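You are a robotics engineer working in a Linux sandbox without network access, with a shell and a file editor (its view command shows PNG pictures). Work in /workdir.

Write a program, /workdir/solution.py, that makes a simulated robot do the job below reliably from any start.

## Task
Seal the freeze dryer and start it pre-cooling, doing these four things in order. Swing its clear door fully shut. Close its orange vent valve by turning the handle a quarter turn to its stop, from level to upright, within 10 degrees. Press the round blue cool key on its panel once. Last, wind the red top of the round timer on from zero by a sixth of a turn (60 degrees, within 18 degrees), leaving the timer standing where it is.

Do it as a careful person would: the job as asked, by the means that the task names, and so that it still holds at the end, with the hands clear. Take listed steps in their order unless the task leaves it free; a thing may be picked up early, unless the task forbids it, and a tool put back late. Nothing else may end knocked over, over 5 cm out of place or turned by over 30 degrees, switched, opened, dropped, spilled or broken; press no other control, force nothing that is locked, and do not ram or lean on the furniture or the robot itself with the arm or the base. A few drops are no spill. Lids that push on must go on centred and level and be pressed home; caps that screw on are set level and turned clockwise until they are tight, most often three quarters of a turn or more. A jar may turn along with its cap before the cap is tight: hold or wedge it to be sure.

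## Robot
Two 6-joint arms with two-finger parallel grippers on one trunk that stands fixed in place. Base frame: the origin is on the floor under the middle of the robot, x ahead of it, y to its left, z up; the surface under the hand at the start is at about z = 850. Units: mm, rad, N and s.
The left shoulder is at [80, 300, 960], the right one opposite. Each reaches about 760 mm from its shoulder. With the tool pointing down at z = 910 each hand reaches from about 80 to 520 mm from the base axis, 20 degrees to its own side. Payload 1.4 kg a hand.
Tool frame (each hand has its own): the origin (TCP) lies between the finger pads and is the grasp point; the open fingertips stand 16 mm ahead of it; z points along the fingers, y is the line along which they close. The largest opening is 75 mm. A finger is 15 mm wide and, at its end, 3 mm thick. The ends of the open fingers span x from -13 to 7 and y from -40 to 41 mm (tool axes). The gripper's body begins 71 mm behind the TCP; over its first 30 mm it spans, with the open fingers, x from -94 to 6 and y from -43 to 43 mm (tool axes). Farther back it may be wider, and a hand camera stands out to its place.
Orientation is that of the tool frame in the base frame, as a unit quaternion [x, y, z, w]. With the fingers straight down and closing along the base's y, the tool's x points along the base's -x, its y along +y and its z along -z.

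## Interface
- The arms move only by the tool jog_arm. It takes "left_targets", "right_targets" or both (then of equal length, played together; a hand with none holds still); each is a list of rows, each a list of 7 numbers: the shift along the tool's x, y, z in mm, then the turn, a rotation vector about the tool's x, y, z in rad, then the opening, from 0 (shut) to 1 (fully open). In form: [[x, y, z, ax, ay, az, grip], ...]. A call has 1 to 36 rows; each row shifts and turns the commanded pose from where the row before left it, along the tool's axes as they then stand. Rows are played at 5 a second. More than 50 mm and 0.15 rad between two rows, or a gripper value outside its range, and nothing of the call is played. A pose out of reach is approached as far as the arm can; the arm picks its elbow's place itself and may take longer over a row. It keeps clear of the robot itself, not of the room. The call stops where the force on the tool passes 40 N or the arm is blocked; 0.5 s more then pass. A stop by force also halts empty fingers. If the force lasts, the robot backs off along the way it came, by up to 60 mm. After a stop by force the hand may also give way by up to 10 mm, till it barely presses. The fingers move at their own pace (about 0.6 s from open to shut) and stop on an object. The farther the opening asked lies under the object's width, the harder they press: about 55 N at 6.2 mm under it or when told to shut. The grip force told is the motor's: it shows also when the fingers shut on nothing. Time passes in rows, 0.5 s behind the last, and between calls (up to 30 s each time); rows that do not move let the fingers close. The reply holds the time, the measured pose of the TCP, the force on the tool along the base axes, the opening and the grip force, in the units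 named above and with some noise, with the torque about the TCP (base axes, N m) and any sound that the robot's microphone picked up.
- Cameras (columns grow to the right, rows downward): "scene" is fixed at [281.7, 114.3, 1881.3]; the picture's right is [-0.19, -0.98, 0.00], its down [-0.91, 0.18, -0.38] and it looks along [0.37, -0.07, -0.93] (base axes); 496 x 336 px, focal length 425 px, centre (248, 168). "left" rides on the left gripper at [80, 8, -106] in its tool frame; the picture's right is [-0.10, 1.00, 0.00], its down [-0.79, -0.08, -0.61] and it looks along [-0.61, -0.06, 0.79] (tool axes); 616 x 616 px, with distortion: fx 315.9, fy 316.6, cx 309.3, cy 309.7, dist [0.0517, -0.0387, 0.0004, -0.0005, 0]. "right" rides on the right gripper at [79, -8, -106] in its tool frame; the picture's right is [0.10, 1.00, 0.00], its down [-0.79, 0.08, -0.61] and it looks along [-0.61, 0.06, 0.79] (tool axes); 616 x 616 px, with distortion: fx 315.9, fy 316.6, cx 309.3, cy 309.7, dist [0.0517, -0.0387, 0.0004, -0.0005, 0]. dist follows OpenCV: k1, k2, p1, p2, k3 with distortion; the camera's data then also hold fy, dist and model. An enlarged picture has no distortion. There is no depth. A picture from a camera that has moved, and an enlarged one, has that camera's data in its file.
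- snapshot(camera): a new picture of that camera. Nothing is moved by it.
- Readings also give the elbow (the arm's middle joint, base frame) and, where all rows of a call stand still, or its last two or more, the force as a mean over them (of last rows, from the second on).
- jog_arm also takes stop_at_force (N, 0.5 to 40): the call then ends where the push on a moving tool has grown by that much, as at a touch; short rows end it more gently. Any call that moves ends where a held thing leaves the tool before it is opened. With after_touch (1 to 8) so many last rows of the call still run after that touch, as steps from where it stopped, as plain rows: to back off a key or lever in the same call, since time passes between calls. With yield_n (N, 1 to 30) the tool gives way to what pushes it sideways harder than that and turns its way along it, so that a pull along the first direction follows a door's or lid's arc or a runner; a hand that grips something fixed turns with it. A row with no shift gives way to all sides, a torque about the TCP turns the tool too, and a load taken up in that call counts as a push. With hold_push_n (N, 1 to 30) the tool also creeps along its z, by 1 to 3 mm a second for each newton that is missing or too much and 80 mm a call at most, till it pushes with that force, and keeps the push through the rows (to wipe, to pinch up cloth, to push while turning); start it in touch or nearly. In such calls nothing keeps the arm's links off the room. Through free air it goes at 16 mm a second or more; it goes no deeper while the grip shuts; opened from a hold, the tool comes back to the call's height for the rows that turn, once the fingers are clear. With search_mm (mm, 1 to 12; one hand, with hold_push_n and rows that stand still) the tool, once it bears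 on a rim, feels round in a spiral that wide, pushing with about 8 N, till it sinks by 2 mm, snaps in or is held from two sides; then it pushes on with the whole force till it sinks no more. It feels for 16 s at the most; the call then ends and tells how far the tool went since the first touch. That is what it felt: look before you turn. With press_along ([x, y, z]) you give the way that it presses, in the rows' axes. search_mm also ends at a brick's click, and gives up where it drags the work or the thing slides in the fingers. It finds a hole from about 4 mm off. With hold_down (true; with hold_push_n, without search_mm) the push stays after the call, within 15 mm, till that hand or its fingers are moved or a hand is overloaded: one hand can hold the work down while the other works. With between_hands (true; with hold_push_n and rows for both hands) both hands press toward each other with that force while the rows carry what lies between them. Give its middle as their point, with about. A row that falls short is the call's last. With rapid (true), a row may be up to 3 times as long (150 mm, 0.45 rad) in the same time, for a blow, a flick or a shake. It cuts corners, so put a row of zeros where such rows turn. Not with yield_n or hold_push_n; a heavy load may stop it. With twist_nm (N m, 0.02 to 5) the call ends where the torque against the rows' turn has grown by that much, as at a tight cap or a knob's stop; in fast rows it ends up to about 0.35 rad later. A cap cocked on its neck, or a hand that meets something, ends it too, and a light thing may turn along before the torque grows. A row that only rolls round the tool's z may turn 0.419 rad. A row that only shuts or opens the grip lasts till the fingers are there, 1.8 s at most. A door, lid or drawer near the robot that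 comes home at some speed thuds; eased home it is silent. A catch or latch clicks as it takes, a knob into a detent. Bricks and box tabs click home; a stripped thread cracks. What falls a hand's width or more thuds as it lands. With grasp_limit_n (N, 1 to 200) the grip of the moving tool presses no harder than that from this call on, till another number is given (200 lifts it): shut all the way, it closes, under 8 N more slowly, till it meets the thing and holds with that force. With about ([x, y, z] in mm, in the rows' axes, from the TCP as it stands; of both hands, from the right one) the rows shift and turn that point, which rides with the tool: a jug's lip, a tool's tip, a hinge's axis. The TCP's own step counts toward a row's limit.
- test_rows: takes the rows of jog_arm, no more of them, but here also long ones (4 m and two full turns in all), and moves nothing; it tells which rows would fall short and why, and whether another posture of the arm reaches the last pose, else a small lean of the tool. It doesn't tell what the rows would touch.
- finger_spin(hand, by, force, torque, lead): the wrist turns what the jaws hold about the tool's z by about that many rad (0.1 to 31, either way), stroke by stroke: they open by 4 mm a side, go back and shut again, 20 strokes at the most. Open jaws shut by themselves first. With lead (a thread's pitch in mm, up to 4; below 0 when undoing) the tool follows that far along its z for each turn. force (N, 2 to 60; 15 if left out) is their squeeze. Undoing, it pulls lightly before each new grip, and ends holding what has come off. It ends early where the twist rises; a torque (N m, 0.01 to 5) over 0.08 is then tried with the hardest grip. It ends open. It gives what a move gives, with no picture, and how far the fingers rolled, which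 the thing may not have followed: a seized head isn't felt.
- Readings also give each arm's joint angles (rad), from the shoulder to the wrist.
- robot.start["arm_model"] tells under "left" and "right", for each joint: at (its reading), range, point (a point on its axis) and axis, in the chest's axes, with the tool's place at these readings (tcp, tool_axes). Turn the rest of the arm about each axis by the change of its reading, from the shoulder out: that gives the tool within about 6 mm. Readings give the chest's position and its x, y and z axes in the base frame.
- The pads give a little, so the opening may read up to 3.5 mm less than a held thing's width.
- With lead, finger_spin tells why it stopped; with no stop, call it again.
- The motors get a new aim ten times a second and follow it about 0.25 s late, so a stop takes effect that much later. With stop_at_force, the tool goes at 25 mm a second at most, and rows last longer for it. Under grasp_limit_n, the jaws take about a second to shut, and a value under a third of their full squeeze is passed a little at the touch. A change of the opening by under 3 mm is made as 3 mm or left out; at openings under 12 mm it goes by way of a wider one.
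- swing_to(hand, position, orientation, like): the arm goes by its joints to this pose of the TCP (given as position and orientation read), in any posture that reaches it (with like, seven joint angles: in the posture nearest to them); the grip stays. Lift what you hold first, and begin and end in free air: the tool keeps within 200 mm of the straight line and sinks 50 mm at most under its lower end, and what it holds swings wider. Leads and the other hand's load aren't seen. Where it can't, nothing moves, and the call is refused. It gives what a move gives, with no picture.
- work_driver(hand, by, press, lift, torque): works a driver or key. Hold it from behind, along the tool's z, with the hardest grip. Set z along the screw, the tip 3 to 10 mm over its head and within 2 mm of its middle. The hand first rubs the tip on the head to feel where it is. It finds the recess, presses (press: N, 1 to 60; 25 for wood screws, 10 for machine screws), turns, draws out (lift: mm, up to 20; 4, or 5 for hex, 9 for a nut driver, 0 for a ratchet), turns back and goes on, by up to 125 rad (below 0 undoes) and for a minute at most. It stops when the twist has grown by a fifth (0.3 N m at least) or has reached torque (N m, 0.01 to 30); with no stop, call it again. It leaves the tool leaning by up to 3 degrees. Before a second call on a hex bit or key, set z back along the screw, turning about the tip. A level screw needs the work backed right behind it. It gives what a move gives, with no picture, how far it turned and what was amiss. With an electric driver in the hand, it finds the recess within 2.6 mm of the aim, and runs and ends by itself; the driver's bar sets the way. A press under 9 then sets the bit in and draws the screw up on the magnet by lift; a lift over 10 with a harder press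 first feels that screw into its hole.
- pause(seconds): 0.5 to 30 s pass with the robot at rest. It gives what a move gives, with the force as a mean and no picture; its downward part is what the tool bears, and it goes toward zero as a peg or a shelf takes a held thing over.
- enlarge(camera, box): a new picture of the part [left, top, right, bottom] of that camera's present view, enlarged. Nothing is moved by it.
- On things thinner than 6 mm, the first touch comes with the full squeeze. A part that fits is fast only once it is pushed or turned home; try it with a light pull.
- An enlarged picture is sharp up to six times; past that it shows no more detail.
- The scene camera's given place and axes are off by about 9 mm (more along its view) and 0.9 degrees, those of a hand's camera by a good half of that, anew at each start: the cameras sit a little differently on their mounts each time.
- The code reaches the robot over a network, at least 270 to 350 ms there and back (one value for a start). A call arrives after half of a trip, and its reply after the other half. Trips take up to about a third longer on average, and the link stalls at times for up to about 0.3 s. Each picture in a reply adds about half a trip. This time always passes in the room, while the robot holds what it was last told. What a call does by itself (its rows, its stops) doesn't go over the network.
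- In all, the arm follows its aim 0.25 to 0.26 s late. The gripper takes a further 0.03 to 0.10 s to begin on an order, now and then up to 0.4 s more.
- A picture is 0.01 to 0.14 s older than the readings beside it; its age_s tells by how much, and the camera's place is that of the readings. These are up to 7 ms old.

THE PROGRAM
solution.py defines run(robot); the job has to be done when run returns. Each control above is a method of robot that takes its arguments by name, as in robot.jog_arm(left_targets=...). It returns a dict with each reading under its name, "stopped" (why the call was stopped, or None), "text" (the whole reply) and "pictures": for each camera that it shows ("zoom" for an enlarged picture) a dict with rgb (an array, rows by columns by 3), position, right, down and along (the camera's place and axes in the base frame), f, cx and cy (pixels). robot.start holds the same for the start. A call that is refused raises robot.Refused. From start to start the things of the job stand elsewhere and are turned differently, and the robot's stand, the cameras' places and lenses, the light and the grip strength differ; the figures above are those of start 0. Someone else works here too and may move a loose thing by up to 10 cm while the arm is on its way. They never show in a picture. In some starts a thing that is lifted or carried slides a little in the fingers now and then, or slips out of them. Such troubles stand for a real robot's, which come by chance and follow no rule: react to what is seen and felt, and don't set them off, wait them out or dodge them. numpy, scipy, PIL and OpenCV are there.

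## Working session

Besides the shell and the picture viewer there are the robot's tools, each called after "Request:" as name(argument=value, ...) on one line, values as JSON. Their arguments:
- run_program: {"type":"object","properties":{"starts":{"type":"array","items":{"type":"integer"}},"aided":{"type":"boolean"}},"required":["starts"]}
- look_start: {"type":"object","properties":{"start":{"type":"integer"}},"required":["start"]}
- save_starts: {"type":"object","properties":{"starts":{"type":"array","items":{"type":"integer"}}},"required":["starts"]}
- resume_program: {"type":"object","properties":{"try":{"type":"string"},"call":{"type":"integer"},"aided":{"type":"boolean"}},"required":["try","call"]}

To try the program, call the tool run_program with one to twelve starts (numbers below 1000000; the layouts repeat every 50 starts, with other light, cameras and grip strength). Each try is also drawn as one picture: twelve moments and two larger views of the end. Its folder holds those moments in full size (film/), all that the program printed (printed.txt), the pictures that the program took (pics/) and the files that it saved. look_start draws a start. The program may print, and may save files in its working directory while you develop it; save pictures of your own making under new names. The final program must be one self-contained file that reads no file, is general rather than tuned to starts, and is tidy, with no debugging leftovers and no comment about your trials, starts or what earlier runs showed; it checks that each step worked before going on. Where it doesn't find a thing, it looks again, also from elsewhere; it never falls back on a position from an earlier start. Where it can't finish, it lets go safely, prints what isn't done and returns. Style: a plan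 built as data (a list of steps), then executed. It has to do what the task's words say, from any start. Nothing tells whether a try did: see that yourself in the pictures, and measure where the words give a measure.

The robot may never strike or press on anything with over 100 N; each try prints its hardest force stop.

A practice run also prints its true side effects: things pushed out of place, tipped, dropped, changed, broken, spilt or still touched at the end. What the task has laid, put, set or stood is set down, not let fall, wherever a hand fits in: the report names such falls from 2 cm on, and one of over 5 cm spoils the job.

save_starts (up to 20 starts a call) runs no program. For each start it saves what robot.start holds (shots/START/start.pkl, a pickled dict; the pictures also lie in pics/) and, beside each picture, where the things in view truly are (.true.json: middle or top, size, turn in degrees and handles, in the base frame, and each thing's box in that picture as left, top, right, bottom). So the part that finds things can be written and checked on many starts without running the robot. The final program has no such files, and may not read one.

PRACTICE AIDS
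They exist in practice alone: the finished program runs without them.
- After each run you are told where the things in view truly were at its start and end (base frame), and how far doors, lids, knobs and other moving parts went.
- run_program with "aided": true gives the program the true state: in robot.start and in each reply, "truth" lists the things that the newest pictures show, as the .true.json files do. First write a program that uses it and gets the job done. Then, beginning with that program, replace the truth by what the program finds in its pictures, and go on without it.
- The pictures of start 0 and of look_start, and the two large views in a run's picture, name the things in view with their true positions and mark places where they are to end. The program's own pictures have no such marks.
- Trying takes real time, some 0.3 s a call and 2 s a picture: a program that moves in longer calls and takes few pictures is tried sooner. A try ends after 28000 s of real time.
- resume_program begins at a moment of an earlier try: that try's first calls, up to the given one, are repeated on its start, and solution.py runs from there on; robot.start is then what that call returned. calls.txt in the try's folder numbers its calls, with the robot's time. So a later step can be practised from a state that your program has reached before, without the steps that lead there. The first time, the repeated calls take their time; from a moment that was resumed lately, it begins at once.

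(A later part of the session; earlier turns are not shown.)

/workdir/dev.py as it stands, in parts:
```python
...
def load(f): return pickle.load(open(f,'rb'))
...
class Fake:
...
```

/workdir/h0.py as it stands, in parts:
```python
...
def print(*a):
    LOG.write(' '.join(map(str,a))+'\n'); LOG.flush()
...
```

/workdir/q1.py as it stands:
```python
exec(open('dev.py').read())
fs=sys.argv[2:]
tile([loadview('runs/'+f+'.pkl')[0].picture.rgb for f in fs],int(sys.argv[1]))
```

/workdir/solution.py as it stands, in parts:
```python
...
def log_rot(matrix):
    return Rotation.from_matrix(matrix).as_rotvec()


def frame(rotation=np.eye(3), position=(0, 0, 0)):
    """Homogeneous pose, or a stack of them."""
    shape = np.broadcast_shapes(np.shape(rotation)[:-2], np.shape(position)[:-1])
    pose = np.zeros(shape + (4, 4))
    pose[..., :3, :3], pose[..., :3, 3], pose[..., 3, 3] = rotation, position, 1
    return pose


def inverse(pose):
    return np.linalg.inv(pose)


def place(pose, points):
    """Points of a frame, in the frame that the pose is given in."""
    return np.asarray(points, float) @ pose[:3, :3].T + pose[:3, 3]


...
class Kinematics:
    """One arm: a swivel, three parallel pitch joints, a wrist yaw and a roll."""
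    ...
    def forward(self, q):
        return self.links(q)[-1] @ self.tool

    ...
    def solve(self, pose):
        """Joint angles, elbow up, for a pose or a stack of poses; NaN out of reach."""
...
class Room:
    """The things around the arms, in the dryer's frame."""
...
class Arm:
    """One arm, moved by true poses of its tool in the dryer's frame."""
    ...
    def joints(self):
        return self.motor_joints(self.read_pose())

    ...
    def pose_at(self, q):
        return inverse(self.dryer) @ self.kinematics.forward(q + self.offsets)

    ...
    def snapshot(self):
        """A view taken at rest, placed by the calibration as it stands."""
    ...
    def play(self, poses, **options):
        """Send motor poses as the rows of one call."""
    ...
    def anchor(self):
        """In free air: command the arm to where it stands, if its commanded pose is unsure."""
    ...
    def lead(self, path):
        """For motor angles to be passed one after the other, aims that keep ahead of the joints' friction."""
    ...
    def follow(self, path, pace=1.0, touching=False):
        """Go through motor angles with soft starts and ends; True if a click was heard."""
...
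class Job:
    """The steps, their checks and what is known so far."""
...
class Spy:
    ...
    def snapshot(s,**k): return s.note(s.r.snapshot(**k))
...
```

Request:
run_program(starts=[0,11,12,13,15,16], aided=true)

```text
start 0: the program ran to its end; ended at 407 s after 129 calls; force stops 1, the hardest at 40 N; side effects: none; picture: runs/023_start0/film.png
truly, at the start (base frame, mm): freeze dryer door middle [700.0, 179.0, 1030.0], turned to 40.0 degrees (shut 0.0, open 115.0); vent valve middle [775.0, -100.0, 928.0], turned to 90.0 degrees (shut 0.0, open 90.0); cool key middle [796.0, -32.0, 1062.0], slid to -0.0 (shut 0.0, open 2.0); dial middle [657.0, 19.0, 898.0], turned to 0.0 degrees (shut 0.0, open 355.0); kitchen timer middle [657.0, 19.0, 867.0], turned -146.0 degrees; left cupboard door middle [429.0, 264.0, 460.0], turned to 0.0 degrees (shut 0.0, open 108.0)
truly, at the end (base frame, mm): freeze dryer door middle [786.0, 148.0, 1030.0], turned to 0.0 degrees (shut 0.0, open 115.0); vent valve middle [775.0, -100.0, 928.0], turned to -0.0 degrees (shut 0.0, open 90.0); cool key middle [796.0, -32.0, 1062.0], slid to -0.0 (shut 0.0, open 2.0); dial middle [657.0, 19.0, 898.0], turned to -0.0 degrees (shut 0.0, open 355.0)
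truly, parts that move: freeze dryer door turns from 0 (shut) to 115 (open) degrees: 40 at the start, 0 to 40 on the way, 0 at the end; vent valve turns from 0 (shut) to 90 (open) degrees: 90 at the start, -0 to 90 on the way, -0 at the end; cool key slides from 0 (shut) to 2 (open) mm: -0 at the start, -0 to -0 on the way, -0 at the end; dial turns from 0 (shut) to 355 (open) degrees: 0 at the start, 0 to 0 on the way, -0 at the end; left cupboard door turns from 0 (shut) to 108 (open) degrees: 0 at the start, 0 to 0 on the way, 0 at the end; vacuum key slides from 0 (shut) to 2 (open) mm: -0 at the start, -0 to -0 on the way, -0 at the end; freeze dryer power switch turns from 11 (shut) to -11 (open) degrees: -11 at the start, -11 to -11 on the way, -11 at the end; spray bottle trigger turns from 0 (shut) to 20 (open) degrees: -0 at the start, -0 to -0 on the way, -0 at the end
press the cool key: the left arm was stopped: stopped in row 30 (left hand): the force on the tool passed its limit at 40 N (the readings are from after the stop); the commanded pose is now the measured one
Not done: press the cool key, wind the timer

start 11: the program ran to its end; ended at 420 s after 154 calls; force stops 0; side effects: none; picture: runs/023_start11/film.png
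truly, at the start (base frame, mm): freeze dryer door middle [700.0, 179.0, 1030.0], turned to 40.0 degrees (shut 0.0, open 115.0); vent valve middle [775.0, -100.0, 928.0], turned to 90.0 degrees (shut 0.0, open 90.0); cool key middle [796.0, -32.0, 1062.0], slid to -0.0 (shut 0.0, open 2.0); dial middle [691.0, 11.0, 898.0], turned to 0.0 degrees (shut 0.0, open 355.0); kitchen timer middle [691.0, 11.0, 867.0], turned 131.0 degrees; left cupboard door middle [429.0, 264.0, 460.0], turned to 0.0 degrees (shut 0.0, open 108.0); right cupboard door middle [429.0, -164.0, 460.0], turned to 0.0 degrees (shut 0.0, open 108.0)
truly, at the end (base frame, mm): freeze dryer door middle [786.0, 148.0, 1030.0], turned to 0.0 degrees (shut 0.0, open 115.0); vent valve middle [775.0, -100.0, 928.0], turned to -0.0 degrees (shut 0.0, open 90.0); cool key middle [796.0, -32.0, 1062.0], slid to -0.0 (shut 0.0, open 2.0); dial middle [693.0, 20.0, 898.0], turned to 57.0 degrees (shut 0.0, open 355.0)
truly, parts that move: freeze dryer door turns from 0 (shut) to 115 (open) degrees: 40 at the start, 0 to 40 on the way, 0 at the end; vent valve turns from 0 (shut) to 90 (open) degrees: 90 at the start, -0 to 90 on the way, -0 at the end; cool key slides from 0 (shut) to 2 (open) mm: -0 at the start, -0 to -0 on the way, -0 at the end; dial turns from 0 (shut) to 355 (open) degrees: 0 at the start, 0 to 59.6 on the way, 57 at the end; left cupboard door turns from 0 (shut) to 108 (open) degrees: 0 at the start, 0 to 0 on the way, 0 at the end; right cupboard door turns from 0 (shut) to 108 (open) degrees: 0 at the start, 0 to 0 on the way, 0 at the end; vacuum key slides from 0 (shut) to 2 (open) mm: -0 at the start, -0 to -0 on the way, -0 at the end; freeze dryer power switch turns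 from 11 (shut) to -11 (open) degrees: -11 at the start, -11 to -11 on the way, -11 at the end
wind the timer: the fingers did not get round the timer
All done; the timer is wound by 62 degrees.

start 12: the program ran to its end; ended at 287 s after 103 calls; force stops 0; side effects: none; picture: runs/023_start12/film.png
truly, at the start (base frame, mm): freeze dryer door middle [700.0, 179.0, 1030.0], turned to 40.0 degrees (shut 0.0, open 115.0); vent valve middle [775.0, -100.0, 928.0], turned to 90.0 degrees (shut 0.0, open 90.0); cool key middle [796.0, -32.0, 1062.0], slid to -0.0 (shut 0.0, open 2.0); dial middle [542.0, -46.0, 898.0], turned to 0.0 degrees (shut 0.0, open 355.0); kitchen timer middle [542.0, -46.0, 867.0], turned 58.0 degrees; left cupboard door middle [429.0, 264.0, 460.0], turned to 0.0 degrees (shut 0.0, open 108.0); right cupboard door middle [429.0, -164.0, 460.0], turned to 0.0 degrees (shut 0.0, open 108.0)
truly, at the end (base frame, mm): freeze dryer door middle [786.0, 148.0, 1030.0], turned to 0.0 degrees (shut 0.0, open 115.0); vent valve middle [775.0, -100.0, 928.0], turned to -0.0 degrees (shut 0.0, open 90.0); cool key middle [796.0, -32.0, 1062.0], slid to -0.0 (shut 0.0, open 2.0); dial middle [542.0, -45.0, 898.0], turned to 61.4 degrees (shut 0.0, open 355.0); kitchen timer middle [542.0, -45.0, 867.0], turned 57.0 degrees
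truly, parts that move: freeze dryer door turns from 0 (shut) to 115 (open) degrees: 40 at the start, 0 to 40 on the way, 0 at the end; vent valve turns from 0 (shut) to 90 (open) degrees: 90 at the start, -0 to 90 on the way, -0 at the end; cool key slides from 0 (shut) to 2 (open) mm: -0 at the start, -0 to -0 on the way, -0 at the end; dial turns from 0 (shut) to 355 (open) degrees: 0 at the start, 0 to 63.6 on the way, 61.4 at the end; left cupboard door turns from 0 (shut) to 108 (open) degrees: 0 at the start, 0 to 0 on the way, 0 at the end; right cupboard door turns from 0 (shut) to 108 (open) degrees: 0 at the start, 0 to 0 on the way, 0 at the end; vacuum key slides from 0 (shut) to 2 (open) mm: -0 at the start, -0 to -0 on the way, -0 at the end; freeze dryer power switch turns from 11 (shut) to -11 (open) degrees: -11 at the start, -11 to -11 on the way, -11 at the end
All done; the timer is wound by 63 degrees.

start 13: the program ran to its end; ended at 379 s after 135 calls; force stops 0; side effects: none; picture: runs/023_start13/film.png
truly, at the start (base frame, mm): freeze dryer door middle [700.0, 179.0, 1030.0], turned to 40.0 degrees (shut 0.0, open 115.0); vent valve middle [775.0, -100.0, 928.0], turned to 90.0 degrees (shut 0.0, open 90.0); cool key middle [796.0, -32.0, 1062.0], slid to -0.0 (shut 0.0, open 2.0); dial middle [657.0, -149.0, 898.0], turned to 0.0 degrees (shut 0.0, open 355.0); kitchen timer middle [657.0, -149.0, 867.0], turned 32.0 degrees; left cupboard door middle [429.0, 264.0, 460.0], turned to 0.0 degrees (shut 0.0, open 108.0); right cupboard door middle [429.0, -164.0, 460.0], turned to 0.0 degrees (shut 0.0, open 108.0)
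truly, at the end (base frame, mm): freeze dryer door middle [786.0, 148.0, 1030.0], turned to 0.0 degrees (shut 0.0, open 115.0); vent valve middle [775.0, -100.0, 928.0], turned to -0.0 degrees (shut 0.0, open 90.0); cool key middle [796.0, -32.0, 1062.0], slid to -0.0 (shut 0.0, open 2.0); dial middle [662.0, -165.0, 898.0], turned to 55.2 degrees (shut 0.0, open 355.0); kitchen timer middle [662.0, -165.0, 867.0], turned 26.0 degrees
truly, parts that move: freeze dryer door turns from 0 (shut) to 115 (open) degrees: 40 at the start, 0 to 40 on the way, 0 at the end; vent valve turns from 0 (shut) to 90 (open) degrees: 90 at the start, -0 to 90 on the way, -0 at the end; cool key slides from 0 (shut) to 2 (open) mm: -0 at the start, -0 to -0 on the way, -0 at the end; dial turns from 0 (shut) to 355 (open) degrees: 0 at the start, 0 to 57.6 on the way, 55.2 at the end; left cupboard door turns from 0 (shut) to 108 (open) degrees: 0 at the start, 0 to 0 on the way, 0 at the end; right cupboard door turns from 0 (shut) to 108 (open) degrees: 0 at the start, 0 to 0 on the way, 0 at the end; vacuum key slides from 0 (shut) to 2 (open) mm: -0 at the start, -0 to -0 on the way, -0 at the end; freeze dryer power switch turns from 11 (shut) to -11 (open) degrees: -11 at the start, -11 to -11 on the way, -11 at the end
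close the vent valve: the timer was moved
All done; the timer is wound by 63 degrees.

start 15: the program ran to its end; ended at 454 s after 191 calls; force stops 0; side effects: none; picture: runs/023_start15/film.png
truly, at the start (base frame, mm): freeze dryer door middle [650.0, 179.0, 1030.0], turned to 40.0 degrees (shut 0.0, open 115.0); vent valve middle [724.0, -100.0, 928.0], turned to 90.0 degrees (shut 0.0, open 90.0); cool key middle [746.0, -32.0, 1062.0], slid to -0.0 (shut 0.0, open 2.0); dial middle [700.0, -120.0, 898.0], turned to 0.0 degrees (shut 0.0, open 355.0); kitchen timer middle [700.0, -120.0, 867.0], turned 178.0 degrees; vacuum key middle [746.0, -94.0, 1062.0], slid to -0.0 (shut 0.0, open 2.0); freeze dryer power switch middle [743.0, -20.0, 920.0], turned to -11.0 degrees (shut 11.0, open -11.0)
truly, at the end (base frame, mm): freeze dryer door middle [736.0, 148.0, 1030.0], turned to 0.0 degrees (shut 0.0, open 115.0); vent valve middle [724.0, -100.0, 928.0], turned to -0.0 degrees (shut 0.0, open 90.0); cool key middle [746.0, -32.0, 1062.0], slid to -0.0 (shut 0.0, open 2.0); dial middle [702.0, -138.0, 898.0], turned to 40.0 degrees (shut 0.0, open 355.0); vacuum key middle [746.0, -94.0, 1062.0], slid to -0.0 (shut 0.0, open 2.0); kitchen timer middle [702.0, -138.0, 867.0], turned 165.0 degrees
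truly, parts that move: freeze dryer door turns from 0 (shut) to 115 (open) degrees: 40 at the start, 0 to 40 on the way, 0 at the end; vent valve turns from 0 (shut) to 90 (open) degrees: 90 at the start, -0 to 90 on the way, -0 at the end; cool key slides from 0 (shut) to 2 (open) mm: -0 at the start, -0 to -0 on the way, -0 at the end; dial turns from 0 (shut) to 355 (open) degrees: 0 at the start, 0 to 42.7 on the way, 40 at the end; vacuum key slides from 0 (shut) to 2 (open) mm: -0 at the start, -0 to -0 on the way, -0 at the end; freeze dryer power switch turns from 11 (shut) to -11 (open) degrees: -11 at the start, -11 to -11 on the way, -11 at the end
All done; the timer is wound by 60 degrees.

start 16: the program ran to its end; ended at 222 s after 85 calls; force stops 0; side effects: none; picture: runs/023_start16/film.png
truly, at the start (base frame, mm): freeze dryer door middle [650.0, 129.0, 1030.0], turned to 40.0 degrees (shut 0.0, open 115.0); vent valve middle [724.0, -150.0, 928.0], turned to 90.0 degrees (shut 0.0, open 90.0); dial middle [417.0, -362.0, 898.0], turned to 0.0 degrees (shut 0.0, open 355.0); kitchen timer middle [417.0, -362.0, 867.0], turned 139.0 degrees; left cupboard door middle [379.0, 214.0, 460.0], turned to 0.0 degrees (shut 0.0, open 108.0); right cupboard door middle [379.0, -214.0, 460.0], turned to 0.0 degrees (shut 0.0, open 108.0)
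truly, at the end (base frame, mm): freeze dryer door middle [736.0, 98.0, 1030.0], turned to 0.0 degrees (shut 0.0, open 115.0); vent valve middle [724.0, -150.0, 928.0], turned to -0.0 degrees (shut 0.0, open 90.0); cool key middle [746.0, -82.0, 1062.0], slid to -0.0 (shut 0.0, open 2.0); dial middle [415.0, -360.0, 898.0], turned to 61.0 degrees (shut 0.0, open 355.0); vacuum key middle [746.0, -144.0, 1062.0], slid to -0.0 (shut 0.0, open 2.0)
truly, parts that move: freeze dryer door turns from 0 (shut) to 115 (open) degrees: 40 at the start, 0 to 40 on the way, 0 at the end; vent valve turns from 0 (shut) to 90 (open) degrees: 90 at the start, -0 to 90 on the way, -0 at the end; dial turns from 0 (shut) to 355 (open) degrees: 0 at the start, 0 to 62.8 on the way, 61 at the end; left cupboard door turns from 0 (shut) to 108 (open) degrees: 0 at the start, 0 to 0 on the way, 0 at the end; right cupboard door turns from 0 (shut) to 108 (open) degrees: 0 at the start, 0 to 0 on the way, 0 at the end; vacuum key slides from 0 (shut) to 2 (open) mm: -0 at the start, -0 to -0 on the way, -0 at the end; freeze dryer power switch turns from 11 (shut) to -11 (open) degrees: -11 at the start, -11 to -11 on the way, -11 at the end; cool key slides from 0 (shut) to 2 (open) mm: -0 at the start, -0 to -0 on the way, -0 at the end
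All done; the timer is wound by 63 degrees.
```

```bash
cd /workdir && awk '/key_touch/{f=1} f' runs/023_start0/log.txt | grep -v "^ *[0-9]* !!" | cut -c1-200 | head -50
```

```text
  192 key_touch (left 75.0 [-27.7   9.5 -40.6]) 
  202 travel r [-450.  -285.    27.8] F [2.6 0.8 1.2] gap 75.0 bend 2.26  err [ 0.2 -0.9  7.8 -2.4 -4.5 -0.7]
  214 travel l [-101.7    9.   -38.9] F [-5.9  2.7  0.6] gap 75.0 bend 1.32  err [ 1.  -0.5  1.7  0.6 -0.5 -0.1]
  214 look v12 l 156 0.66 moved [-3.9 -2.4 -3.7  0.3  1.4 -1.6] D [ 785.6  -32.  1059.8] [-0.   1.   0.2  3.1  0.2  1.9]
  214 look v13 l NONE
  226 settle l [-40.3   8.7 -41. ] F [-9.9  3.1 -0.9] gap 75.0 bend 0.74  err [-0.7 -0.8 -0.4  0.9 -0.2  0.3]
  235 poke l [-36.5   9.2 -27.4] F [14.  -5.8  0.8] gap 75.0 bend 0.68 (a touch in row 30; it went on from row 31) [-21.7   9.5 -40.6]
  243 back_off l [-89.4  42.6 -21.9] F [-0.1 -0.2  0.2] gap 75.0 bend 1.32 
  254 travel l [-407.   349.6   20.6] F [3.  0.  1.4] gap 75.0 bend 2.27  err [-0.5 -0.7  0.6  0.1 -1.2 -0.1]
  262 travel r [-168.4 -112.2  -22. ] F [-5.7 -2.8 -1.8] gap 75.0 bend 1.19  err [ 1.6 -2.2 -2.  -0.3  1.2 -1.8]
  262 look v14 r 213 0.93 moved [ 0.3 -1.2 -1.9  0.2 -1.   0.5] D [ 831.2  -38.8 1062.1] [-0.   0.1 -0.6 -6.   1.3 -3.4]
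  262 display_width 0.47 
  266 travel r [-167.1 -110.1  -16.6] F [ 0.6 -0.7  0. ] gap 75.0 bend 1.18  err [ 2.9 -0.1  3.4  1.1 -1.1 -0.1]
  266 look v15 r 206 0.89 moved [ 0.3 -0.3 -1.8  0.3 -0.8 -0.3] D [ 831.1  -38.7 1062.1] [-0.   0.1 -0.5 -6.   1.3 -3.4]
  266 display_width 0.48 
  266 key_touch (left 75.0 [-33.   13.2  33.4]) 
  276 travel r [-447.9 -285.5   27.5] F [1.1 0.7 1.9] gap 75.0 bend 2.25  err [ 2.4 -1.3  7.5 -1.8 -3.1 -1.6]
  288 travel l [-107.6   16.3   35.7] F [-3.6  2.9  0.3] gap 75.0 bend 1.31  err [ 0.4  3.1  2.3 -1.2 -1.  -0.1]
  288 look v16 l 127 0.59 moved [-5.8 -9.1 -2.1 -1.2 -2.4  8.8] D [ 784.9  -28.8 1063.6] [-0.   0.8 -0.1  3.2  0.3  1.7]
  288 look v17 l 131 0.63 moved [ 4.   4.   1.2  0.3  0.3 -6.2] D [ 785.2  -30.8 1062.9] [-0.   0.8 -0.1  3.4  0.1  1.8]
  300 settle l [-44.4  13.1  33.9] F [-2.8  1.7  0.5] gap 75.0 bend 0.76  err [ 0.5 -0.1  0.5  0.2  1.1 -1.2]
  309 poke l [-42.1  15.6  45.4] F [12.7 -5.3  0.5] gap 75.0 bend 0.70 (a touch in row 30; it went on from row 31) [-24.   13.2  33.4]
  317 back_off l [-94.2  46.6  27.1] F [ 0.7 -0.1  0.3] gap 75.0 bend 1.34 
  328 travel l [-409.4  343.1   21.5] F [2.9 1.5 2.9] gap 75.0 bend 2.26  err [-1.3 -1.2  1.5  0.7 -1.  -1.3]
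  336 travel r [-165.4 -112.1  -17.5] F [-6.4 -2.2 -1.2] gap 75.0 bend 1.16  err [ 4.6 -2.1  2.5 -0.6  0.4 -0.1]
  336 look v18 r 210 0.92 moved [ 0.1 -0.8 -1.9  0.2 -0.8  0.1] D [ 831.1  -38.6 1062.5] [-0.   0.1 -0.6 -6.   1.3 -3.4]
  336 display_width 0.48 
  340 travel r [-163.8 -107.7  -13.6] F [6.1 1.  0.6] gap 75.0 bend 1.15  err [ 6.2  2.3  6.4  0.1 -2.4  0.3]
  340 look v19 r 216 0.92 moved [ 1.1 -0.9 -1.5  0.  -0.7  0.4] D [ 830.9  -38.5 1062.3] [ 0.   0.1 -0.5 -6.1  1.3 -3.4]
  340 display_width 0.46 
  340 key_touch (left 75.0 [-27.7   9.5 -40.6]) 
  354 travel r [-445.9 -285.5   25.6] F [3.2 0.2 0.8] gap 75.0 bend 2.26  err [ 4.2 -1.1  5.6 -1.  -3.2 -2. ]
  365 travel l [-103.4    8.8  -42.4] F [-6.5  2.9  0.6] gap 75.0 bend 1.31  err [-0.7 -0.7 -1.9  0.2  0.3  0. ]
  365 look v20 l 147 0.62 moved [-0.7  1.  -0.8 -0.5  1.4 -0.2] D [ 785.4  -31.4 1061.7] [-0.   0.9 -0.   3.2  0.1  1.9]
  365 look v21 l NONE
  378 settle l [-40.5  10.  -40. ] F [-10.   4.   0.] gap 75.0 bend 0.76  err [-0.8  0.5  0.5  0.3 -0.1  1. ]
  394 back_off l [-74.6  43.6 -65.3] F [ 1.  -0.5  0.7] gap 75.0 bend 1.23 
  394 == press the cool key False (0.0 -0.0 -0.0 0.0 (657.0 19.0) -146.0)
  405 travel l [-410.5  340.9   20.9] F [ 1.9 -0.4  1.4] gap 75.0 bend 2.26  err [-0.8 -0.9  0.9 -0.6  0.2 -1.2]
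  407 travel r [-447.5 -285.4   24.9] F [0.9 0.2 0.8] gap 75.0 bend 2.26  err [ 2.6 -1.   4.9 -1.1 -2.6 -2.5]
```

```bash
cd /workdir && grep -h -B1 poke runs/023_start1*/log.txt | grep -v '^--' | cut -c1-200;  awk '/== press/{f=1} f' runs/023_start15/log.txt | cut -c1-170
```

```text
  208 settle r [-36.3   3.5  -2.7] F [-15.3  -6.5   0.2] gap 0.0 bend 0.91  err [-0.3  0.1 -0.8  0.3  0.2 -0.6]
  216 poke r [-29.7   3.8  -5.7] F [15.3  5.6 -0.2] gap 0.0 bend 0.84 (heard: click) [-18.    3.5  -1.9]
  209 settle r [-39.1  -7.3 -39.4] F [-6.4 -1.8 -0.2] gap 75.1 bend 0.82  err [ 0.9  1.   1.5 -0.  -1.   0.2]
  216 poke r [-42.5  -8.5 -34.4] F [ 9.5  2.8 -0.4] gap 75.1 bend 0.87 (a touch in row 21; it went on from row 31 heard: click) [-22.   -8.3 -40.9]
  296 settle r [-45.1 -12.8  34.5] F [-9.9 -3.1  0.3] gap 75.2 bend 0.84  err [ 0.6 -1.9  1.4  0.4 -0.3  0.1]
  304 poke r [-47.2 -12.2  41.2] F [ 8.1  2.5 -1. ] gap 75.2 bend 0.84 (a touch in row 25; it went on from row 31 heard: click) [-27.7 -10.9  33.1]
  251 settle r [-36.2  -3.9  -8.4] F [-7.4 -4.3 -1.8] gap 0.0 bend 1.02  err [-0.2 -0.4  0.5  0.3 -0.2  0.6]
  259 poke r [-32.   -3.1  -9.2] F [13.   6.7  0.8] gap 0.0 bend 0.97 (heard: click) [-18.   -3.5  -8.9]
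  138 settle r [-36.5  -4.1  -8.6] F [-6.3 -2.4 -0.8] gap 0.0 bend 1.19  err [-0.5 -0.7  0.6  0.2  0.2  0.2]
  147 poke r [-31.5  -3.2 -11.8] F [12.7  5.7  0.8] gap 0.0 bend 1.15 (heard: click) [-18.   -3.3  -9.2]
  270 == press the cool key True (0.0 -0.0 -0.0 0.0 (699.0 -147.0) 179.0)
  270 spot_timer [ 727.8 -142.1  846.9] 
  276 travel r [-144.3 -137.3  -47.1] F [-5.8 -0.6 -2.3] gap 74.9 bend 1.23  err [-0.4 -0.3 -0.   0.2  0.4 -0.6]
  276 spot_timer [ -46.3 -113.4 -212.9] 
  276 winding_stroke (14.5 right 30 44.2 21.3) 
  282 travel r [ -98.4 -162.9 -121.4] F [ 0.3 -0.4  2.4] gap 74.9 bend 1.27  err [-0.7  0.4 -0.6 -0.1  0.6 -0.5]
  282 spot_timer [ -51.3 -112.7 -209.2] 
  282 spot_timer None 
  295 settle r [ -54.2 -113.1 -154.1] F [-8.7 -2.2 -0.2] gap 74.9 bend 0.97  err [ 1.2 -0.3  0.2 -0.4 -1.2 -0.2]
  296 grip r [ -53.5 -112.5 -154.1] F [ 1.8 -0.8  1.7] gap 60.8 bend 0.95 
  296 index_mark None 
  299 bear r [ -52.5 -112.7 -158. ] F [-1.  -0.1  9.2] gap 60.8 bend 0.96 
  302 bear r [ -51.6 -110.7 -158.1] F [ 0.5 -0.8  9.6] gap 60.8 bend 1.19 
  305 bear r [ -52.3 -110.3 -153.8] F [0.2 0.8 0. ] gap 60.8 bend 1.18 
  310 back_off r [ -87.9 -122.9 -139.1] F [ 5.8  1.6 -0.7] gap 74.9 bend 1.38 
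  310 spot_timer None 
  310 top_turn 21.0 
  310 index_mark None 
  315 back_off r [-115.9 -134.2 -119.8] F [4.4 1.3 0.1] gap 74.9 bend 1.53 
  315 spot_timer [ 733.6 -142.2  837.3] 
  318 travel r [-139.1 -131.2  -39.5] F [-0.2 -0.4 -2.1] gap 74.9 bend 1.16  err [ 0.1  1.8  2.8 -0.4 -0.2  0.7]
  318 spot_timer [ -47.  -109.5 -210.6] 
  318 winding_stroke (14.9 right 30 44.6 21.5) 
  324 travel r [ -99.5 -159.5 -122.1] F [-3.6  0.1  0.3] gap 74.9 bend 1.27  err [-1.5  0.2 -3.7 -0.4  1.6 -0.4]
  324 spot_timer [ -48.9 -110.3 -209.5] 
  324 spot_timer None 
  337 settle r [ -53.4 -110.8 -154.7] F [-10.1  -1.7  -0.5] gap 74.9 bend 0.93  err [-0.3 -0.8  0.  -0.6  0.4 -0. ]
  339 grip r [ -53.1 -110.8 -155. ] F [-8.  -1.2  0.1] gap 60.8 bend 0.93 
  339 index_mark None 
  342 bear r [ -52.9 -111.2 -158.7] F [ 6.5 -1.  11.2] gap 60.8 bend 0.93 
  345 bear r [ -51.5 -109.  -159.1] F [ 2.6 -0.4 10.2] gap 60.8 bend 1.17 
  347 bear r [ -51.3 -108.3 -155.1] F [-1.7 -1.4  0.1] gap 60.8 bend 1.17 
  352 back_off r [ -88.4 -121.6 -138.2] F [12.3  3.5 -0.8] gap 74.9 bend 1.39 
  352 spot_timer None 
  352 top_turn 21.0 
  352 index_mark None 
  357 back_off r [-115.4 -131.7 -117.6] F [ 4.5  2.3 -0.3] gap 74.9 bend 1.53 
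  357 spot_timer [ 734.1 -138.9  840.7] 
  361 travel r [-137.3 -131.   -40.5] F [-0.8 -0.7 -2.2] gap 74.9 bend 1.16  err [ 0.3  0.7  1.8  0.4 -1.  -0.2]
  361 spot_timer [ -44.1 -106.7 -211.3] 
  361 winding_stroke (14.6 right 34 39.5 11.0) 
  367 travel r [ -96.9 -151.3 -115.3] F [4.1 1.4 2.2] gap 74.9 bend 1.20  err [-0.  -1.  -1.3 -0.2  0.2  0.2]
  367 spot_timer [ -45.8 -106.3 -209.8] 
  367 spot_timer [ -45.3 -103.4 -210. ] 
  380 settle r [ -50.4 -107.5 -154.5] F [-8.4 -0.6 -0.5] gap 74.9 bend 0.84  err [-0.3 -0.1  0.1  0.7 -0.2 -0.3]
  382 grip r [ -50.8 -107.4 -155.8] F [-6.5 -1.7  1.6] gap 61.2 bend 0.83 
  382 index_mark None 
  384 bear r [ -50.4 -107.8 -159.4] F [ 4.6  0.  10.5] gap 61.2 bend 0.84 
  386 bear r [ -48.6 -106.  -159.3] F [ 3.5 -0.1 10.3] gap 61.2 bend 0.99 
  389 bear r [ -49.3 -106.3 -155.6] F [-4.  -0.6 -0.7] gap 61.2 bend 0.98 
  394 back_off r [ -81.  -122.4 -137.3] F [ 6.7  2.  -0.1] gap 74.9 bend 1.21 
  394 spot_timer None 
  394 top_turn 8.0 
  394 index_mark None 
  399 back_off r [-105.9 -135.6 -117. ] F [5.3 1.2 0. ] gap 74.9 bend 1.35 
  399 spot_timer [ 746.3 -142.6  815.8] 
  402 travel r [-139.1 -128.9  -40.8] F [ 0.9 -0.3 -0.7] gap 74.9 bend 1.17  err [-0.3  0.5  2.   0.3 -0.6 -0.1]
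  402 spot_timer [ -44.4 -104.6 -210.5] 
  402 winding_stroke (12.4 right 30 41.2 14.0) 
  408 travel r [ -99.4 -152.1 -121.7] F [-2.2  0.9  1.1] gap 74.9 bend 1.32  err [-1.2 -0.3 -3.3 -0.2  0.4 -0.5]
  408 spot_timer [ -44.6 -104.7 -209.9] 
  408 spot_timer None 
  422 settle r [ -47.6 -101.7 -154.8] F [ 0.5 -1.8  1.7] gap 74.9 bend 0.92  err [-0.1  1.4 -0.  -0.3  0.4 -0.4]
  424 grip r [ -47.5 -102.  -156.3] F [-3.7 -0.3  0.9] gap 60.8 bend 0.92 
  424 index_mark None 
  427 bear r [ -47.9 -102.5 -160.7] F [-0.1  0.3 10.2] gap 60.8 bend 0.94 
  429 bear r [ -46.4 -101.6 -160.4] F [ 1.5 -1.5  9.7] gap 60.8 bend 1.10 
  432 bear r [ -47.  -101.5 -156.4] F [ 0.3 -0.6  1.2] gap 60.8 bend 1.09 
  436 back_off r [ -80.6 -116.6 -139.7] F [6.2 2.1 0.2] gap 74.9 bend 1.31 
  436 spot_timer None 
  436 top_turn 10.0 
  436 index_mark None 
  442 back_off r [-108.5 -130.6 -122. ] F [ 5.5  1.4 -0.6] gap 74.9 bend 1.47 
  442 == wind the timer True (0.0 -0.0 -0.0 41.5 (702.0 -138.0) 165.0)
  443 travel l [-366.2  360.4   14.1] F [-1.7 -0.7 -2. ] gap 74.9 bend 2.27  err [ 0.5  0.3 -5.9 -1.2  2.2 -0.3]
  454 travel r [-368.1 -285.4   26.1] F [2.2 0.  2.4] gap 74.9 bend 2.25  err [-0.9  2.   6.1 -0.2 -2.5  1.8]
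```

```bash
cd /workdir && cat > q10.py <<'E'
exec(open('dev.py').read())
run,t=sys.argv[1],float(sys.argv[2])
C=load(f'runs/{run}/calls.pkl'); i=int(np.argmin([abs(c['t']-t) for c in C])); c=C[i]
np.set_printoptions(precision=3)
print(C[i-1]['q']); print(c['aims'][-14:]); print(c['q'],c['text'])
E
python q10.py 023_start0 235; python q10.py 023_start0 309;  python q1.py 3 023_start0/v12 023_start0/v13 023_start0/v17
```

```text
[ 0.467  1.146  0.742 -0.302  1.424 -1.621]
[[ 0.45   1.277  0.498 -0.175  1.405 -1.62 ]
 [ 0.45   1.287  0.479 -0.165  1.405 -1.619]
 [ 0.449  1.295  0.462 -0.157  1.404 -1.619]
 [ 0.449  1.304  0.444 -0.148  1.404 -1.619]
 [ 0.448  1.316  0.42  -0.136  1.403 -1.619]
 [ 0.448  1.327  0.398 -0.124  1.402 -1.619]
 [ 0.447  1.34   0.371 -0.111  1.402 -1.619]
 [ 0.447  1.36   0.331 -0.091  1.401 -1.619]
 [ 0.448  1.31   0.396 -0.141  1.402 -1.618]
 [ 0.45   1.274  0.469 -0.18   1.404 -1.618]
 [ 0.453  1.235  0.547 -0.219  1.407 -1.618]
 [ 0.456  1.204  0.609 -0.25   1.41  -1.618]
 [ 0.458  1.177  0.662 -0.276  1.413 -1.617]
 [ 0.46   1.161  0.694 -0.292  1.415 -1.617]]
[ 0.463  1.165  0.679 -0.287  1.422 -1.619] a touch in row 30; it went on from row 31
[ 0.458  1.155  0.755 -0.671  1.407 -1.556]
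[[ 0.446  1.295  0.502 -0.542  1.405 -1.556]
 [ 0.445  1.303  0.486 -0.534  1.404 -1.556]
 [ 0.445  1.313  0.466 -0.524  1.404 -1.556]
 [ 0.445  1.323  0.447 -0.514  1.403 -1.556]
 [ 0.444  1.333  0.426 -0.504  1.403 -1.556]
 [ 0.444  1.347  0.398 -0.49   1.403 -1.556]
 [ 0.443  1.361  0.369 -0.476  1.402 -1.556]
 [ 0.443  1.383  0.325 -0.454  1.402 -1.556]
 [ 0.444  1.332  0.393 -0.506  1.403 -1.556]
 [ 0.446  1.295  0.468 -0.546  1.404 -1.557]
 [ 0.449  1.255  0.548 -0.586  1.406 -1.557]
 [ 0.452  1.224  0.61  -0.617  1.408 -1.558]
 [ 0.455  1.197  0.664 -0.643  1.411 -1.559]
 [ 0.457  1.181  0.696 -0.659  1.412 -1.56 ]]
[ 0.455  1.175  0.696 -0.661  1.41  -1.556] a touch in row 30; it went on from row 31
```

View /workdir/v/a.png

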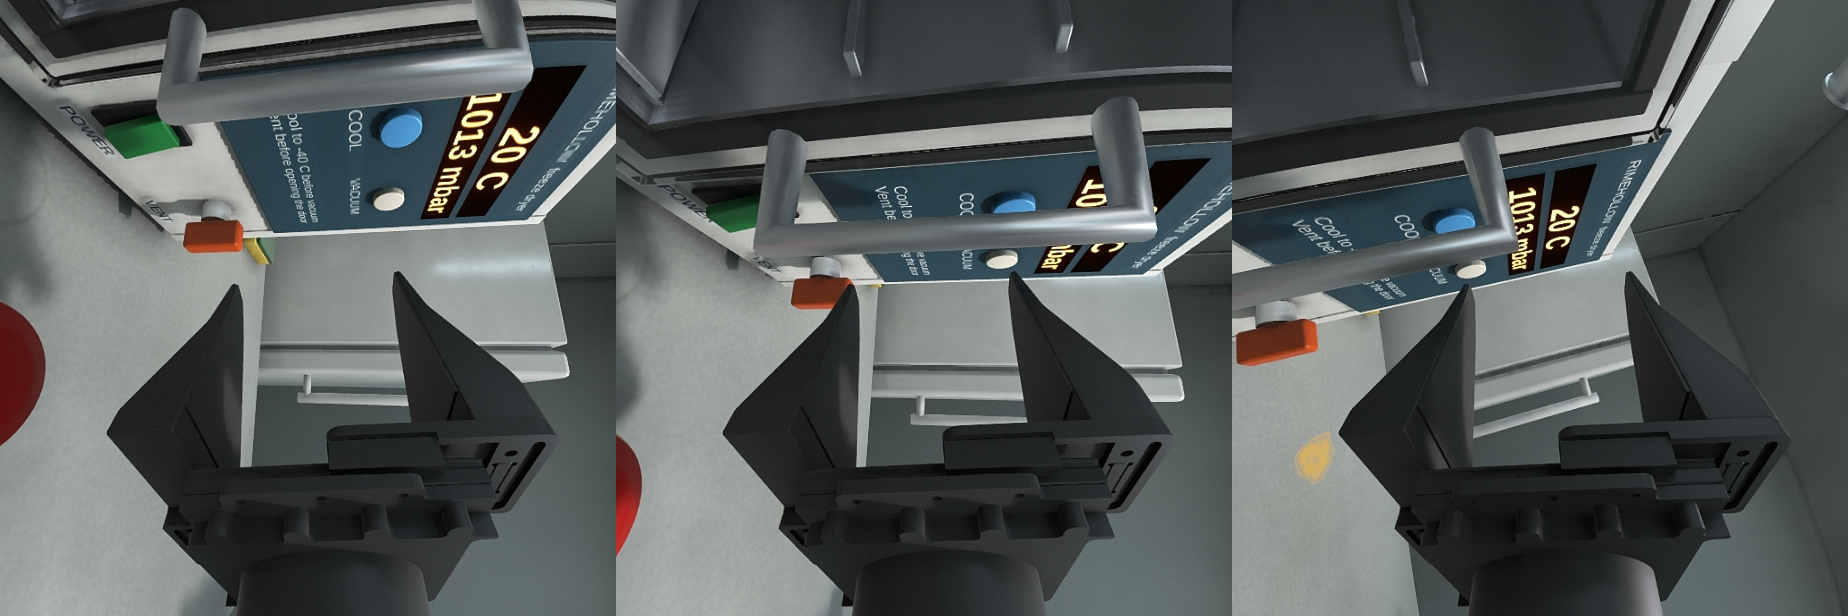

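```bash
cd /workdir && grep -E " (22[0-9]|23[0-5])\." runs/023_start0/calls.txt; python - <<'E'
exec(open('dev.py').read())
C=load('runs/023_start0/calls.pkl'); i=int(np.argmin([abs(c['t']-235) for c in C])); c=C[i]
j=Job(Fake(0)); a=j.left; k=a.kinematics; a.offsets=np.radians([0,1,0.2,3.1,0.2,1.9]); a.dryer=frame(position=(785.6,-32,1059.8))
P=np.concatenate([[C[i-1]['aim']],k.forward(c['aims'][:30])])
rows=[[*map(float,s[:3,3]),*map(float,log_rot(s[:3,:3])),1.0] for s in inverse(P[:-1])@P[1:]]
T=a.pose_at(C[i-1]['q']); print(T, place(T,[(6.5,40.5,16),(6.5,-40.5,16)]))
open('solution.py','w').write('''
import numpy as np
rows=%r
def run(robot):
    def show(t,r): print(t,r['time'],r['left_position'],r['left_joint angles'],r['left_ft_force'],[l for l in r['text'].split('\\n') if not l.startswith(('left','right','chest','time'))])
    show('a',robot.jog_arm(left_targets=rows[:22])); robot.snapshot(camera='left')
    for r in rows[22:]:
        x=robot.jog_arm(left_targets=[[v/4 for v in r[:6]]+[1.0]]*4); show('b',x)
        if x['stopped']: break
    robot.snapshot(camera='left'); robot.enlarge(camera='scene',box=[190,60,270,130])
'''%rows)
E
```

```text
80 220.8 s pause
81 221.2 s snapshot
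82 226.1 s jog_arm
83 234.8 s jog_arm
[[  0.57   0.07   0.82 -40.34]
 [  0.82  -0.05  -0.57   8.91]
 [  0.     1.    -0.09 -41.19]
 [  0.     0.     0.     1.  ]] [[-20.68   2.9   -2.25]
 [-26.42   7.3  -82.93]]
```

Request:
resume_program(try="023_start0", call=82)

```text
start 0: the program ran to its end; ended at 243 s after 10 calls; force stops 1, the hardest at 40 N; side effects: none; picture: runs/024_start0/film.png
truly, at the start (base frame, mm): freeze dryer door middle [700.0, 179.0, 1030.0], turned to 40.0 degrees (shut 0.0, open 115.0); vent valve middle [775.0, -100.0, 928.0], turned to 90.0 degrees (shut 0.0, open 90.0); cool key middle [796.0, -32.0, 1062.0], slid to -0.0 (shut 0.0, open 2.0); dial middle [657.0, 19.0, 898.0], turned to 0.0 degrees (shut 0.0, open 355.0); kitchen timer middle [657.0, 19.0, 867.0], turned -146.0 degrees; left cupboard door middle [429.0, 264.0, 460.0], turned to 0.0 degrees (shut 0.0, open 108.0)
truly, at the end (base frame, mm): freeze dryer door middle [786.0, 148.0, 1030.0], turned to 0.0 degrees (shut 0.0, open 115.0); vent valve middle [775.0, -100.0, 928.0], turned to -0.0 degrees (shut 0.0, open 90.0); cool key middle [796.0, -32.0, 1062.0], slid to -0.0 (shut 0.0, open 2.0); dial middle [657.0, 19.0, 898.0], turned to 0.0 degrees (shut 0.0, open 355.0); freeze dryer power switch middle [793.0, -20.0, 920.0], turned to -11.0 degrees (shut 11.0, open -11.0); vacuum key middle [796.0, -94.0, 1062.0], slid to -0.0 (shut 0.0, open 2.0); kitchen timer middle [657.0, 19.0, 867.0], turned -146.0 degrees; empty glass vial middle [930.0, -236.0, 874.0], turned -90.0 degrees; empty glass vial middle [970.0, -236.0, 874.0], turned -90.0 degrees; empty glass vial middle [930.0, -270.0, 874.0], turned -90.0 degrees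; empty vial tray middle [950.0, -270.0, 861.0], turned -90.0 degrees; empty glass vial middle [970.0, -270.0, 874.0], turned -90.0 degrees; empty glass vial middle [930.0, -304.0, 874.0], turned -90.0 degrees; empty glass vial middle [970.0, -304.0, 874.0], turned -90.0 degrees; sponge middle [940.0, -400.0, 866.0]; spray bottle trigger middle [1110.0, -263.0, 1075.0], turned to -0.0 degrees (shut 0.0, open 20.0)
truly, parts that move: freeze dryer door turns from 0 (shut) to 115 (open) degrees: 40 at the start, 0 to 40 on the way, 0 at the end; vent valve turns from 0 (shut) to 90 (open) degrees: 90 at the start, -0 to 90 on the way, -0 at the end; cool key slides from 0 (shut) to 2 (open) mm: -0 at the start, -0 to -0 on the way, -0 at the end; dial turns from 0 (shut) to 355 (open) degrees: 0 at the start, 0 to 0 on the way, 0 at the end; left cupboard door turns from 0 (shut) to 108 (open) degrees: 0 at the start, 0 to 0 on the way, 0 at the end; vacuum key slides from 0 (shut) to 2 (open) mm: -0 at the start, -0 to -0 on the way, -0 at the end; freeze dryer power switch turns from 11 (shut) to -11 (open) degrees: -11 at the start, -11 to -11 on the way, -11 at the end; spray bottle trigger turns from 0 (shut) to 20 (open) degrees: -0 at the start, -0 to -0 on the way, -0 at the end
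a 231.4 [757.9, -22.7, 1048.5] [0.456, 1.262, 0.0, 0.513, -0.19, 1.414, -1.62] [-13.2, 5.6, -0.5] []
b 233.5 [759.2, -23.1, 1046.1] [0.456, 1.279, 0.0, 0.478, -0.166, 1.414, -1.62] [-3.3, 0.0, 0.4] []
b 235.2 [759.1, -23.2, 1047.0] [0.456, 1.281, 0.0, 0.475, -0.168, 1.414, -1.62] [-10.9, 4.2, -0.5] []
b 236.8 [759.3, -23.1, 1050.7] [0.456, 1.286, 0.0, 0.456, -0.161, 1.414, -1.62] [-8.4, 4.1, -0.1] []
b 238.5 [760.8, -23.6, 1032.3] [0.456, 1.306, 0.0, 0.452, -0.138, 1.414, -1.62] [-15.8, 7.1, -1.3] []
b 240.1 [761.5, -23.2, 1032.9] [0.454, 1.316, 0.0, 0.431, -0.129, 1.414, -1.62] [1.1, -2.3, -0.5] []
b 241.9 [762.4, -23.8, 993.7] [0.454, 1.344, 0.0, 0.463, -0.119, 1.414, -1.62] [0.4, 0.0, -2.7] ['stops so far: 1, the hardest at 40 N', 'stopped in row 4 (left hand): the force on the tool passed its limit at 40 N (the readings are from after the stop); the commanded pose is now the measured one']
```

```bash
cd /workdir && python - <<'E'
import cv2,glob,numpy as np,os
r=sorted(os.listdir('runs'))[-1]
fs=sorted(glob.glob(f'runs/{r}/pics/*.png'))[-3:]; print(fs)
ims=[cv2.imread(f) for f in fs]
ims=[cv2.resize(i[170:370,300:500],(500,500),interpolation=cv2.INTER_CUBIC) for i in ims[:2]]+[cv2.resize(ims[2],(570,500))]
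cv2.imwrite('v/a.png',np.hstack(ims))
E
```

```text
['runs/024_start0/pics/112_left.png', 'runs/024_start0/pics/120_left.png', 'runs/024_start0/pics/121_zoom.png']
```

View /workdir/v/a.png

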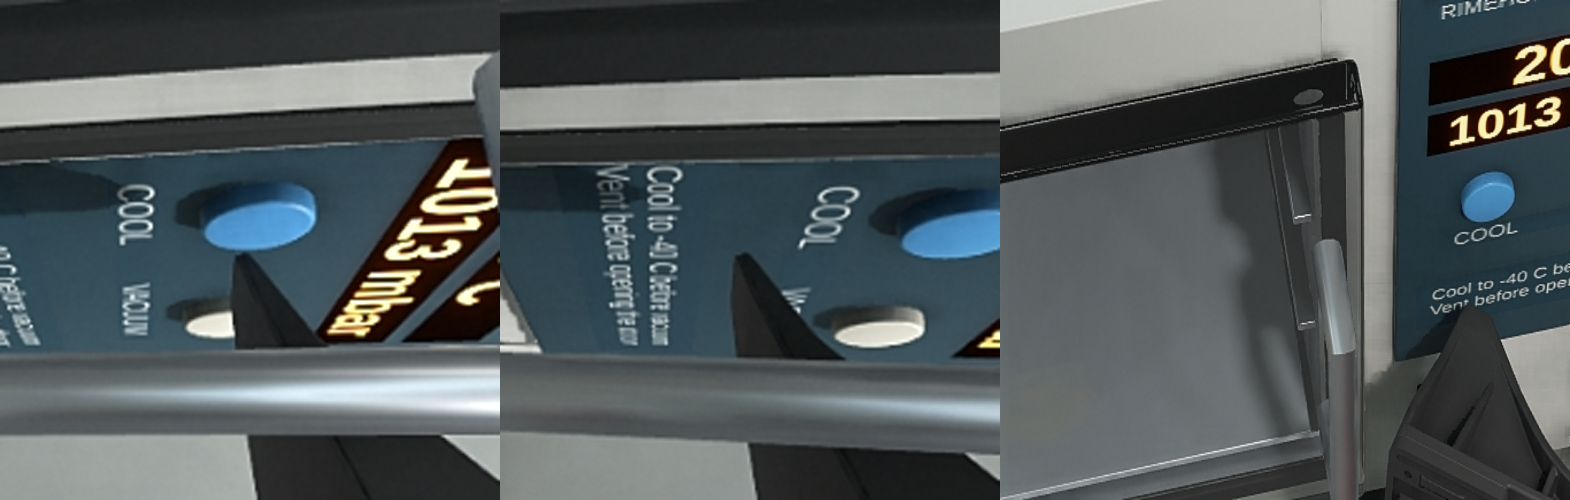

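```bash
cd /workdir && cat src/[a-f]_*.py > solution.py && cat >> solution.py <<'E'

np.set_printoptions(precision=3, suppress=True, linewidth=200)
def run(robot):
    a=Arm(robot,'left',Room()); k=a.kinematics
    print(k.low,k.high)
    def show(tag):
        r=a.reply; q=np.array(r['left_joint angles'])[Kinematics.JOINTS]
        print(tag,'q',q[1:4],'ik %.3f'%a.joints[2],'aim',k.solve(a.aim)[1:4],'z',r['left_position'][2],'F %.0f'%r['left_ft_force'][0],[l[:30] for l in r['text'].split('\n') if not l.startswith(('left','right','chest','time'))])
    for w,roll in ((-0.175,-1.62),(-0.5,0)):
        def Q(b): return np.array([-0.3,1.277-(b-0.498)*0.49,b,w-(b-0.498)*0.51,1.405,roll])
        a.anchor(); a.follow(np.array([a.joints+[0,-0.2,0.1,0,0,0],Q(0.9)])); a.follow(Q(0.6)[None],0.3); show('0.6')
        for b in (0.5,0.46,0.44,0.42,0.40,0.37,0.33):
            try: a.play(k.forward(a.lead(np.linspace(a.joints,Q(b),5)[1:])))
            except Unfinished: show('stop'); break
            show('%.2f'%b)
        a.reply=robot.pause(seconds=1); show('pause')
        a.follow(Q(0.9)[None],0.3)
E
```

```text
(no output)
```

Request:
run_program(starts=[0], aided=true)

```text
start 0: the program crashed; ended at 58 s after 21 calls; force stops 2, the hardest at 40 N; side effects: none; picture: runs/025_start0/film.png
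truly, at the start (base frame, mm): freeze dryer door middle [700.0, 179.0, 1030.0], turned to 40.0 degrees (shut 0.0, open 115.0); vent valve middle [775.0, -100.0, 928.0], turned to 90.0 degrees (shut 0.0, open 90.0); cool key middle [796.0, -32.0, 1062.0], slid to -0.0 (shut 0.0, open 2.0); dial middle [657.0, 19.0, 898.0], turned to 0.0 degrees (shut 0.0, open 355.0); kitchen timer middle [657.0, 19.0, 867.0], turned -146.0 degrees; left cupboard door middle [429.0, 264.0, 460.0], turned to 0.0 degrees (shut 0.0, open 108.0)
truly, at the end (base frame, mm): freeze dryer door middle [700.0, 179.0, 1030.0], turned to 40.0 degrees (shut 0.0, open 115.0); vent valve middle [775.0, -100.0, 928.0], turned to 90.0 degrees (shut 0.0, open 90.0); cool key middle [796.0, -32.0, 1062.0], slid to -0.0 (shut 0.0, open 2.0); dial middle [657.0, 19.0, 898.0], turned to 0.0 degrees (shut 0.0, open 355.0); bent steel adapter middle [821.0, 652.0, 863.0], turned 107.0 degrees; short-port rubber valve middle [985.0, 729.0, 869.0], turned -119.0 degrees; valve knob middle [1025.0, 700.0, 869.0], turned to 0.0 degrees (shut 0.0, open 180.0); grey flask cap middle [1024.0, 781.0, 880.0], turned -99.0 degrees; kitchen timer middle [657.0, 19.0, 867.0], turned -146.0 degrees; bent steel adapter middle [1107.0, 777.0, 863.0], turned 127.0 degrees; torn foil wrapper middle [1189.0, 659.0, 861.0]
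truly, parts that move: freeze dryer door turns from 0 (shut) to 115 (open) degrees: 40 at the start, 40 to 40 on the way, 40 at the end; vent valve turns from 0 (shut) to 90 (open) degrees: 90 at the start, 90 to 90 on the way, 90 at the end; cool key slides from 0 (shut) to 2 (open) mm: -0 at the start, -0 to -0 on the way, -0 at the end; dial turns from 0 (shut) to 355 (open) degrees: 0 at the start, 0 to 0 on the way, 0 at the end; left cupboard door turns from 0 (shut) to 108 (open) degrees: 0 at the start, 0 to 0 on the way, 0 at the end; valve knob turns from 0 (shut) to 180 (open) degrees: 0 at the start, 0 to 0 on the way, 0 at the end
2] ik 0.456 aim [ 1.309  0.452 -0.146] z 1039.9 F -13 []
0.44 q [ 1.299  0.449 -0.147] ik 0.443 aim [ 1.319  0.433 -0.145] z 1042.2 F -11 []
0.42 q [ 1.316  0.442 -0.145] ik 0.430 aim [ 1.329  0.412 -0.131] z 1031.7 F -16 []
stop q [ 1.351  0.463 -0.119] ik 0.464 aim [ 1.351  0.464 -0.12 ] z 988.5 F 7 ['stops so far: 1, the hardest a', 'stopped in row 4 (left hand): ']
pause q [ 1.351  0.469 -0.113] ik 0.467 aim [ 1.351  0.464 -0.12 ] z 983.0 F 14 ['stops so far: 1, the hardest a']
0.6 q [ 1.216  0.616 -0.555] ik 0.614 aim [ 1.24   0.595 -0.543] z 1072.6 F -11 ['stops so far: 1, the hardest a']
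0.50 q [ 1.267  0.536 -0.515] ik 0.534 aim [ 1.292  0.492 -0.49 ] z 1065.7 F -14 ['stops so far: 1, the hardest a']
0.46 q [ 1.297  0.469 -0.485] ik 0.468 aim [ 1.312  0.452 -0.468] z 1068.2 F -13 ['stops so far: 1, the hardest a']
0.44 q [ 1.316  0.456 -0.452] ik 0.453 aim [ 1.322  0.432 -0.457] z 1053.0 F -7 ['stops so far: 1, the hardest a']
0.42 q [ 1.3    0.471 -0.476] ik 0.463 aim [ 1.311  0.412 -0.469] z 1063.9 F -33 ['stops so far: 1, the hardest a']
0.40 q [ 1.314  0.482 -0.459] ik 0.471 aim [ 1.341  0.392 -0.44 ] z 1043.7 F -10 ['stops so far: 1, the hardest a']
0.37 q [ 1.333  0.48  -0.45 ] ik 0.472 aim [ 1.356  0.362 -0.423] z 1028.0 F 13 ['stops so far: 1, the hardest a']
0.33 q [ 1.332  0.445 -0.443] ik 0.442 aim [ 1.376  0.322 -0.402] z 1044.8 F -26 ['stops so far: 1, the hardest a']
pause q [ 1.37   0.473 -0.407] ik 0.473 aim [ 1.376  0.322 -0.402] z 992.1 F 15 ['stops so far: 2, the hardest a', 'stopped (left hand): the force']
Traceback (most recent call last):
  File "solution.py", line 952, in run
    a.follow(Q(0.9)[None],0.3)
    ~~~~~~~~^^^^^^^^^^^^^^^^^^
  File "solution.py", line 854, in follow
    self.play(self.kinematics.forward(aims))
    ~~~~~~~~~^^^^^^^^^^^^^^^^^^^^^^^^^^^^^^^
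  File "solution.py", line 812, in play
    self.reply = self.robot.jog_arm(**{self.side + "_targets": rows}, **options)
                 ~~~~~~~~~~~~~~~~~~^^^^^^^^^^^^^^^^^^^^^^^^^^^^^^^^^^^^^^^^^^^^^
Refused: row 1 steps farther than a row can; nothing moved
```

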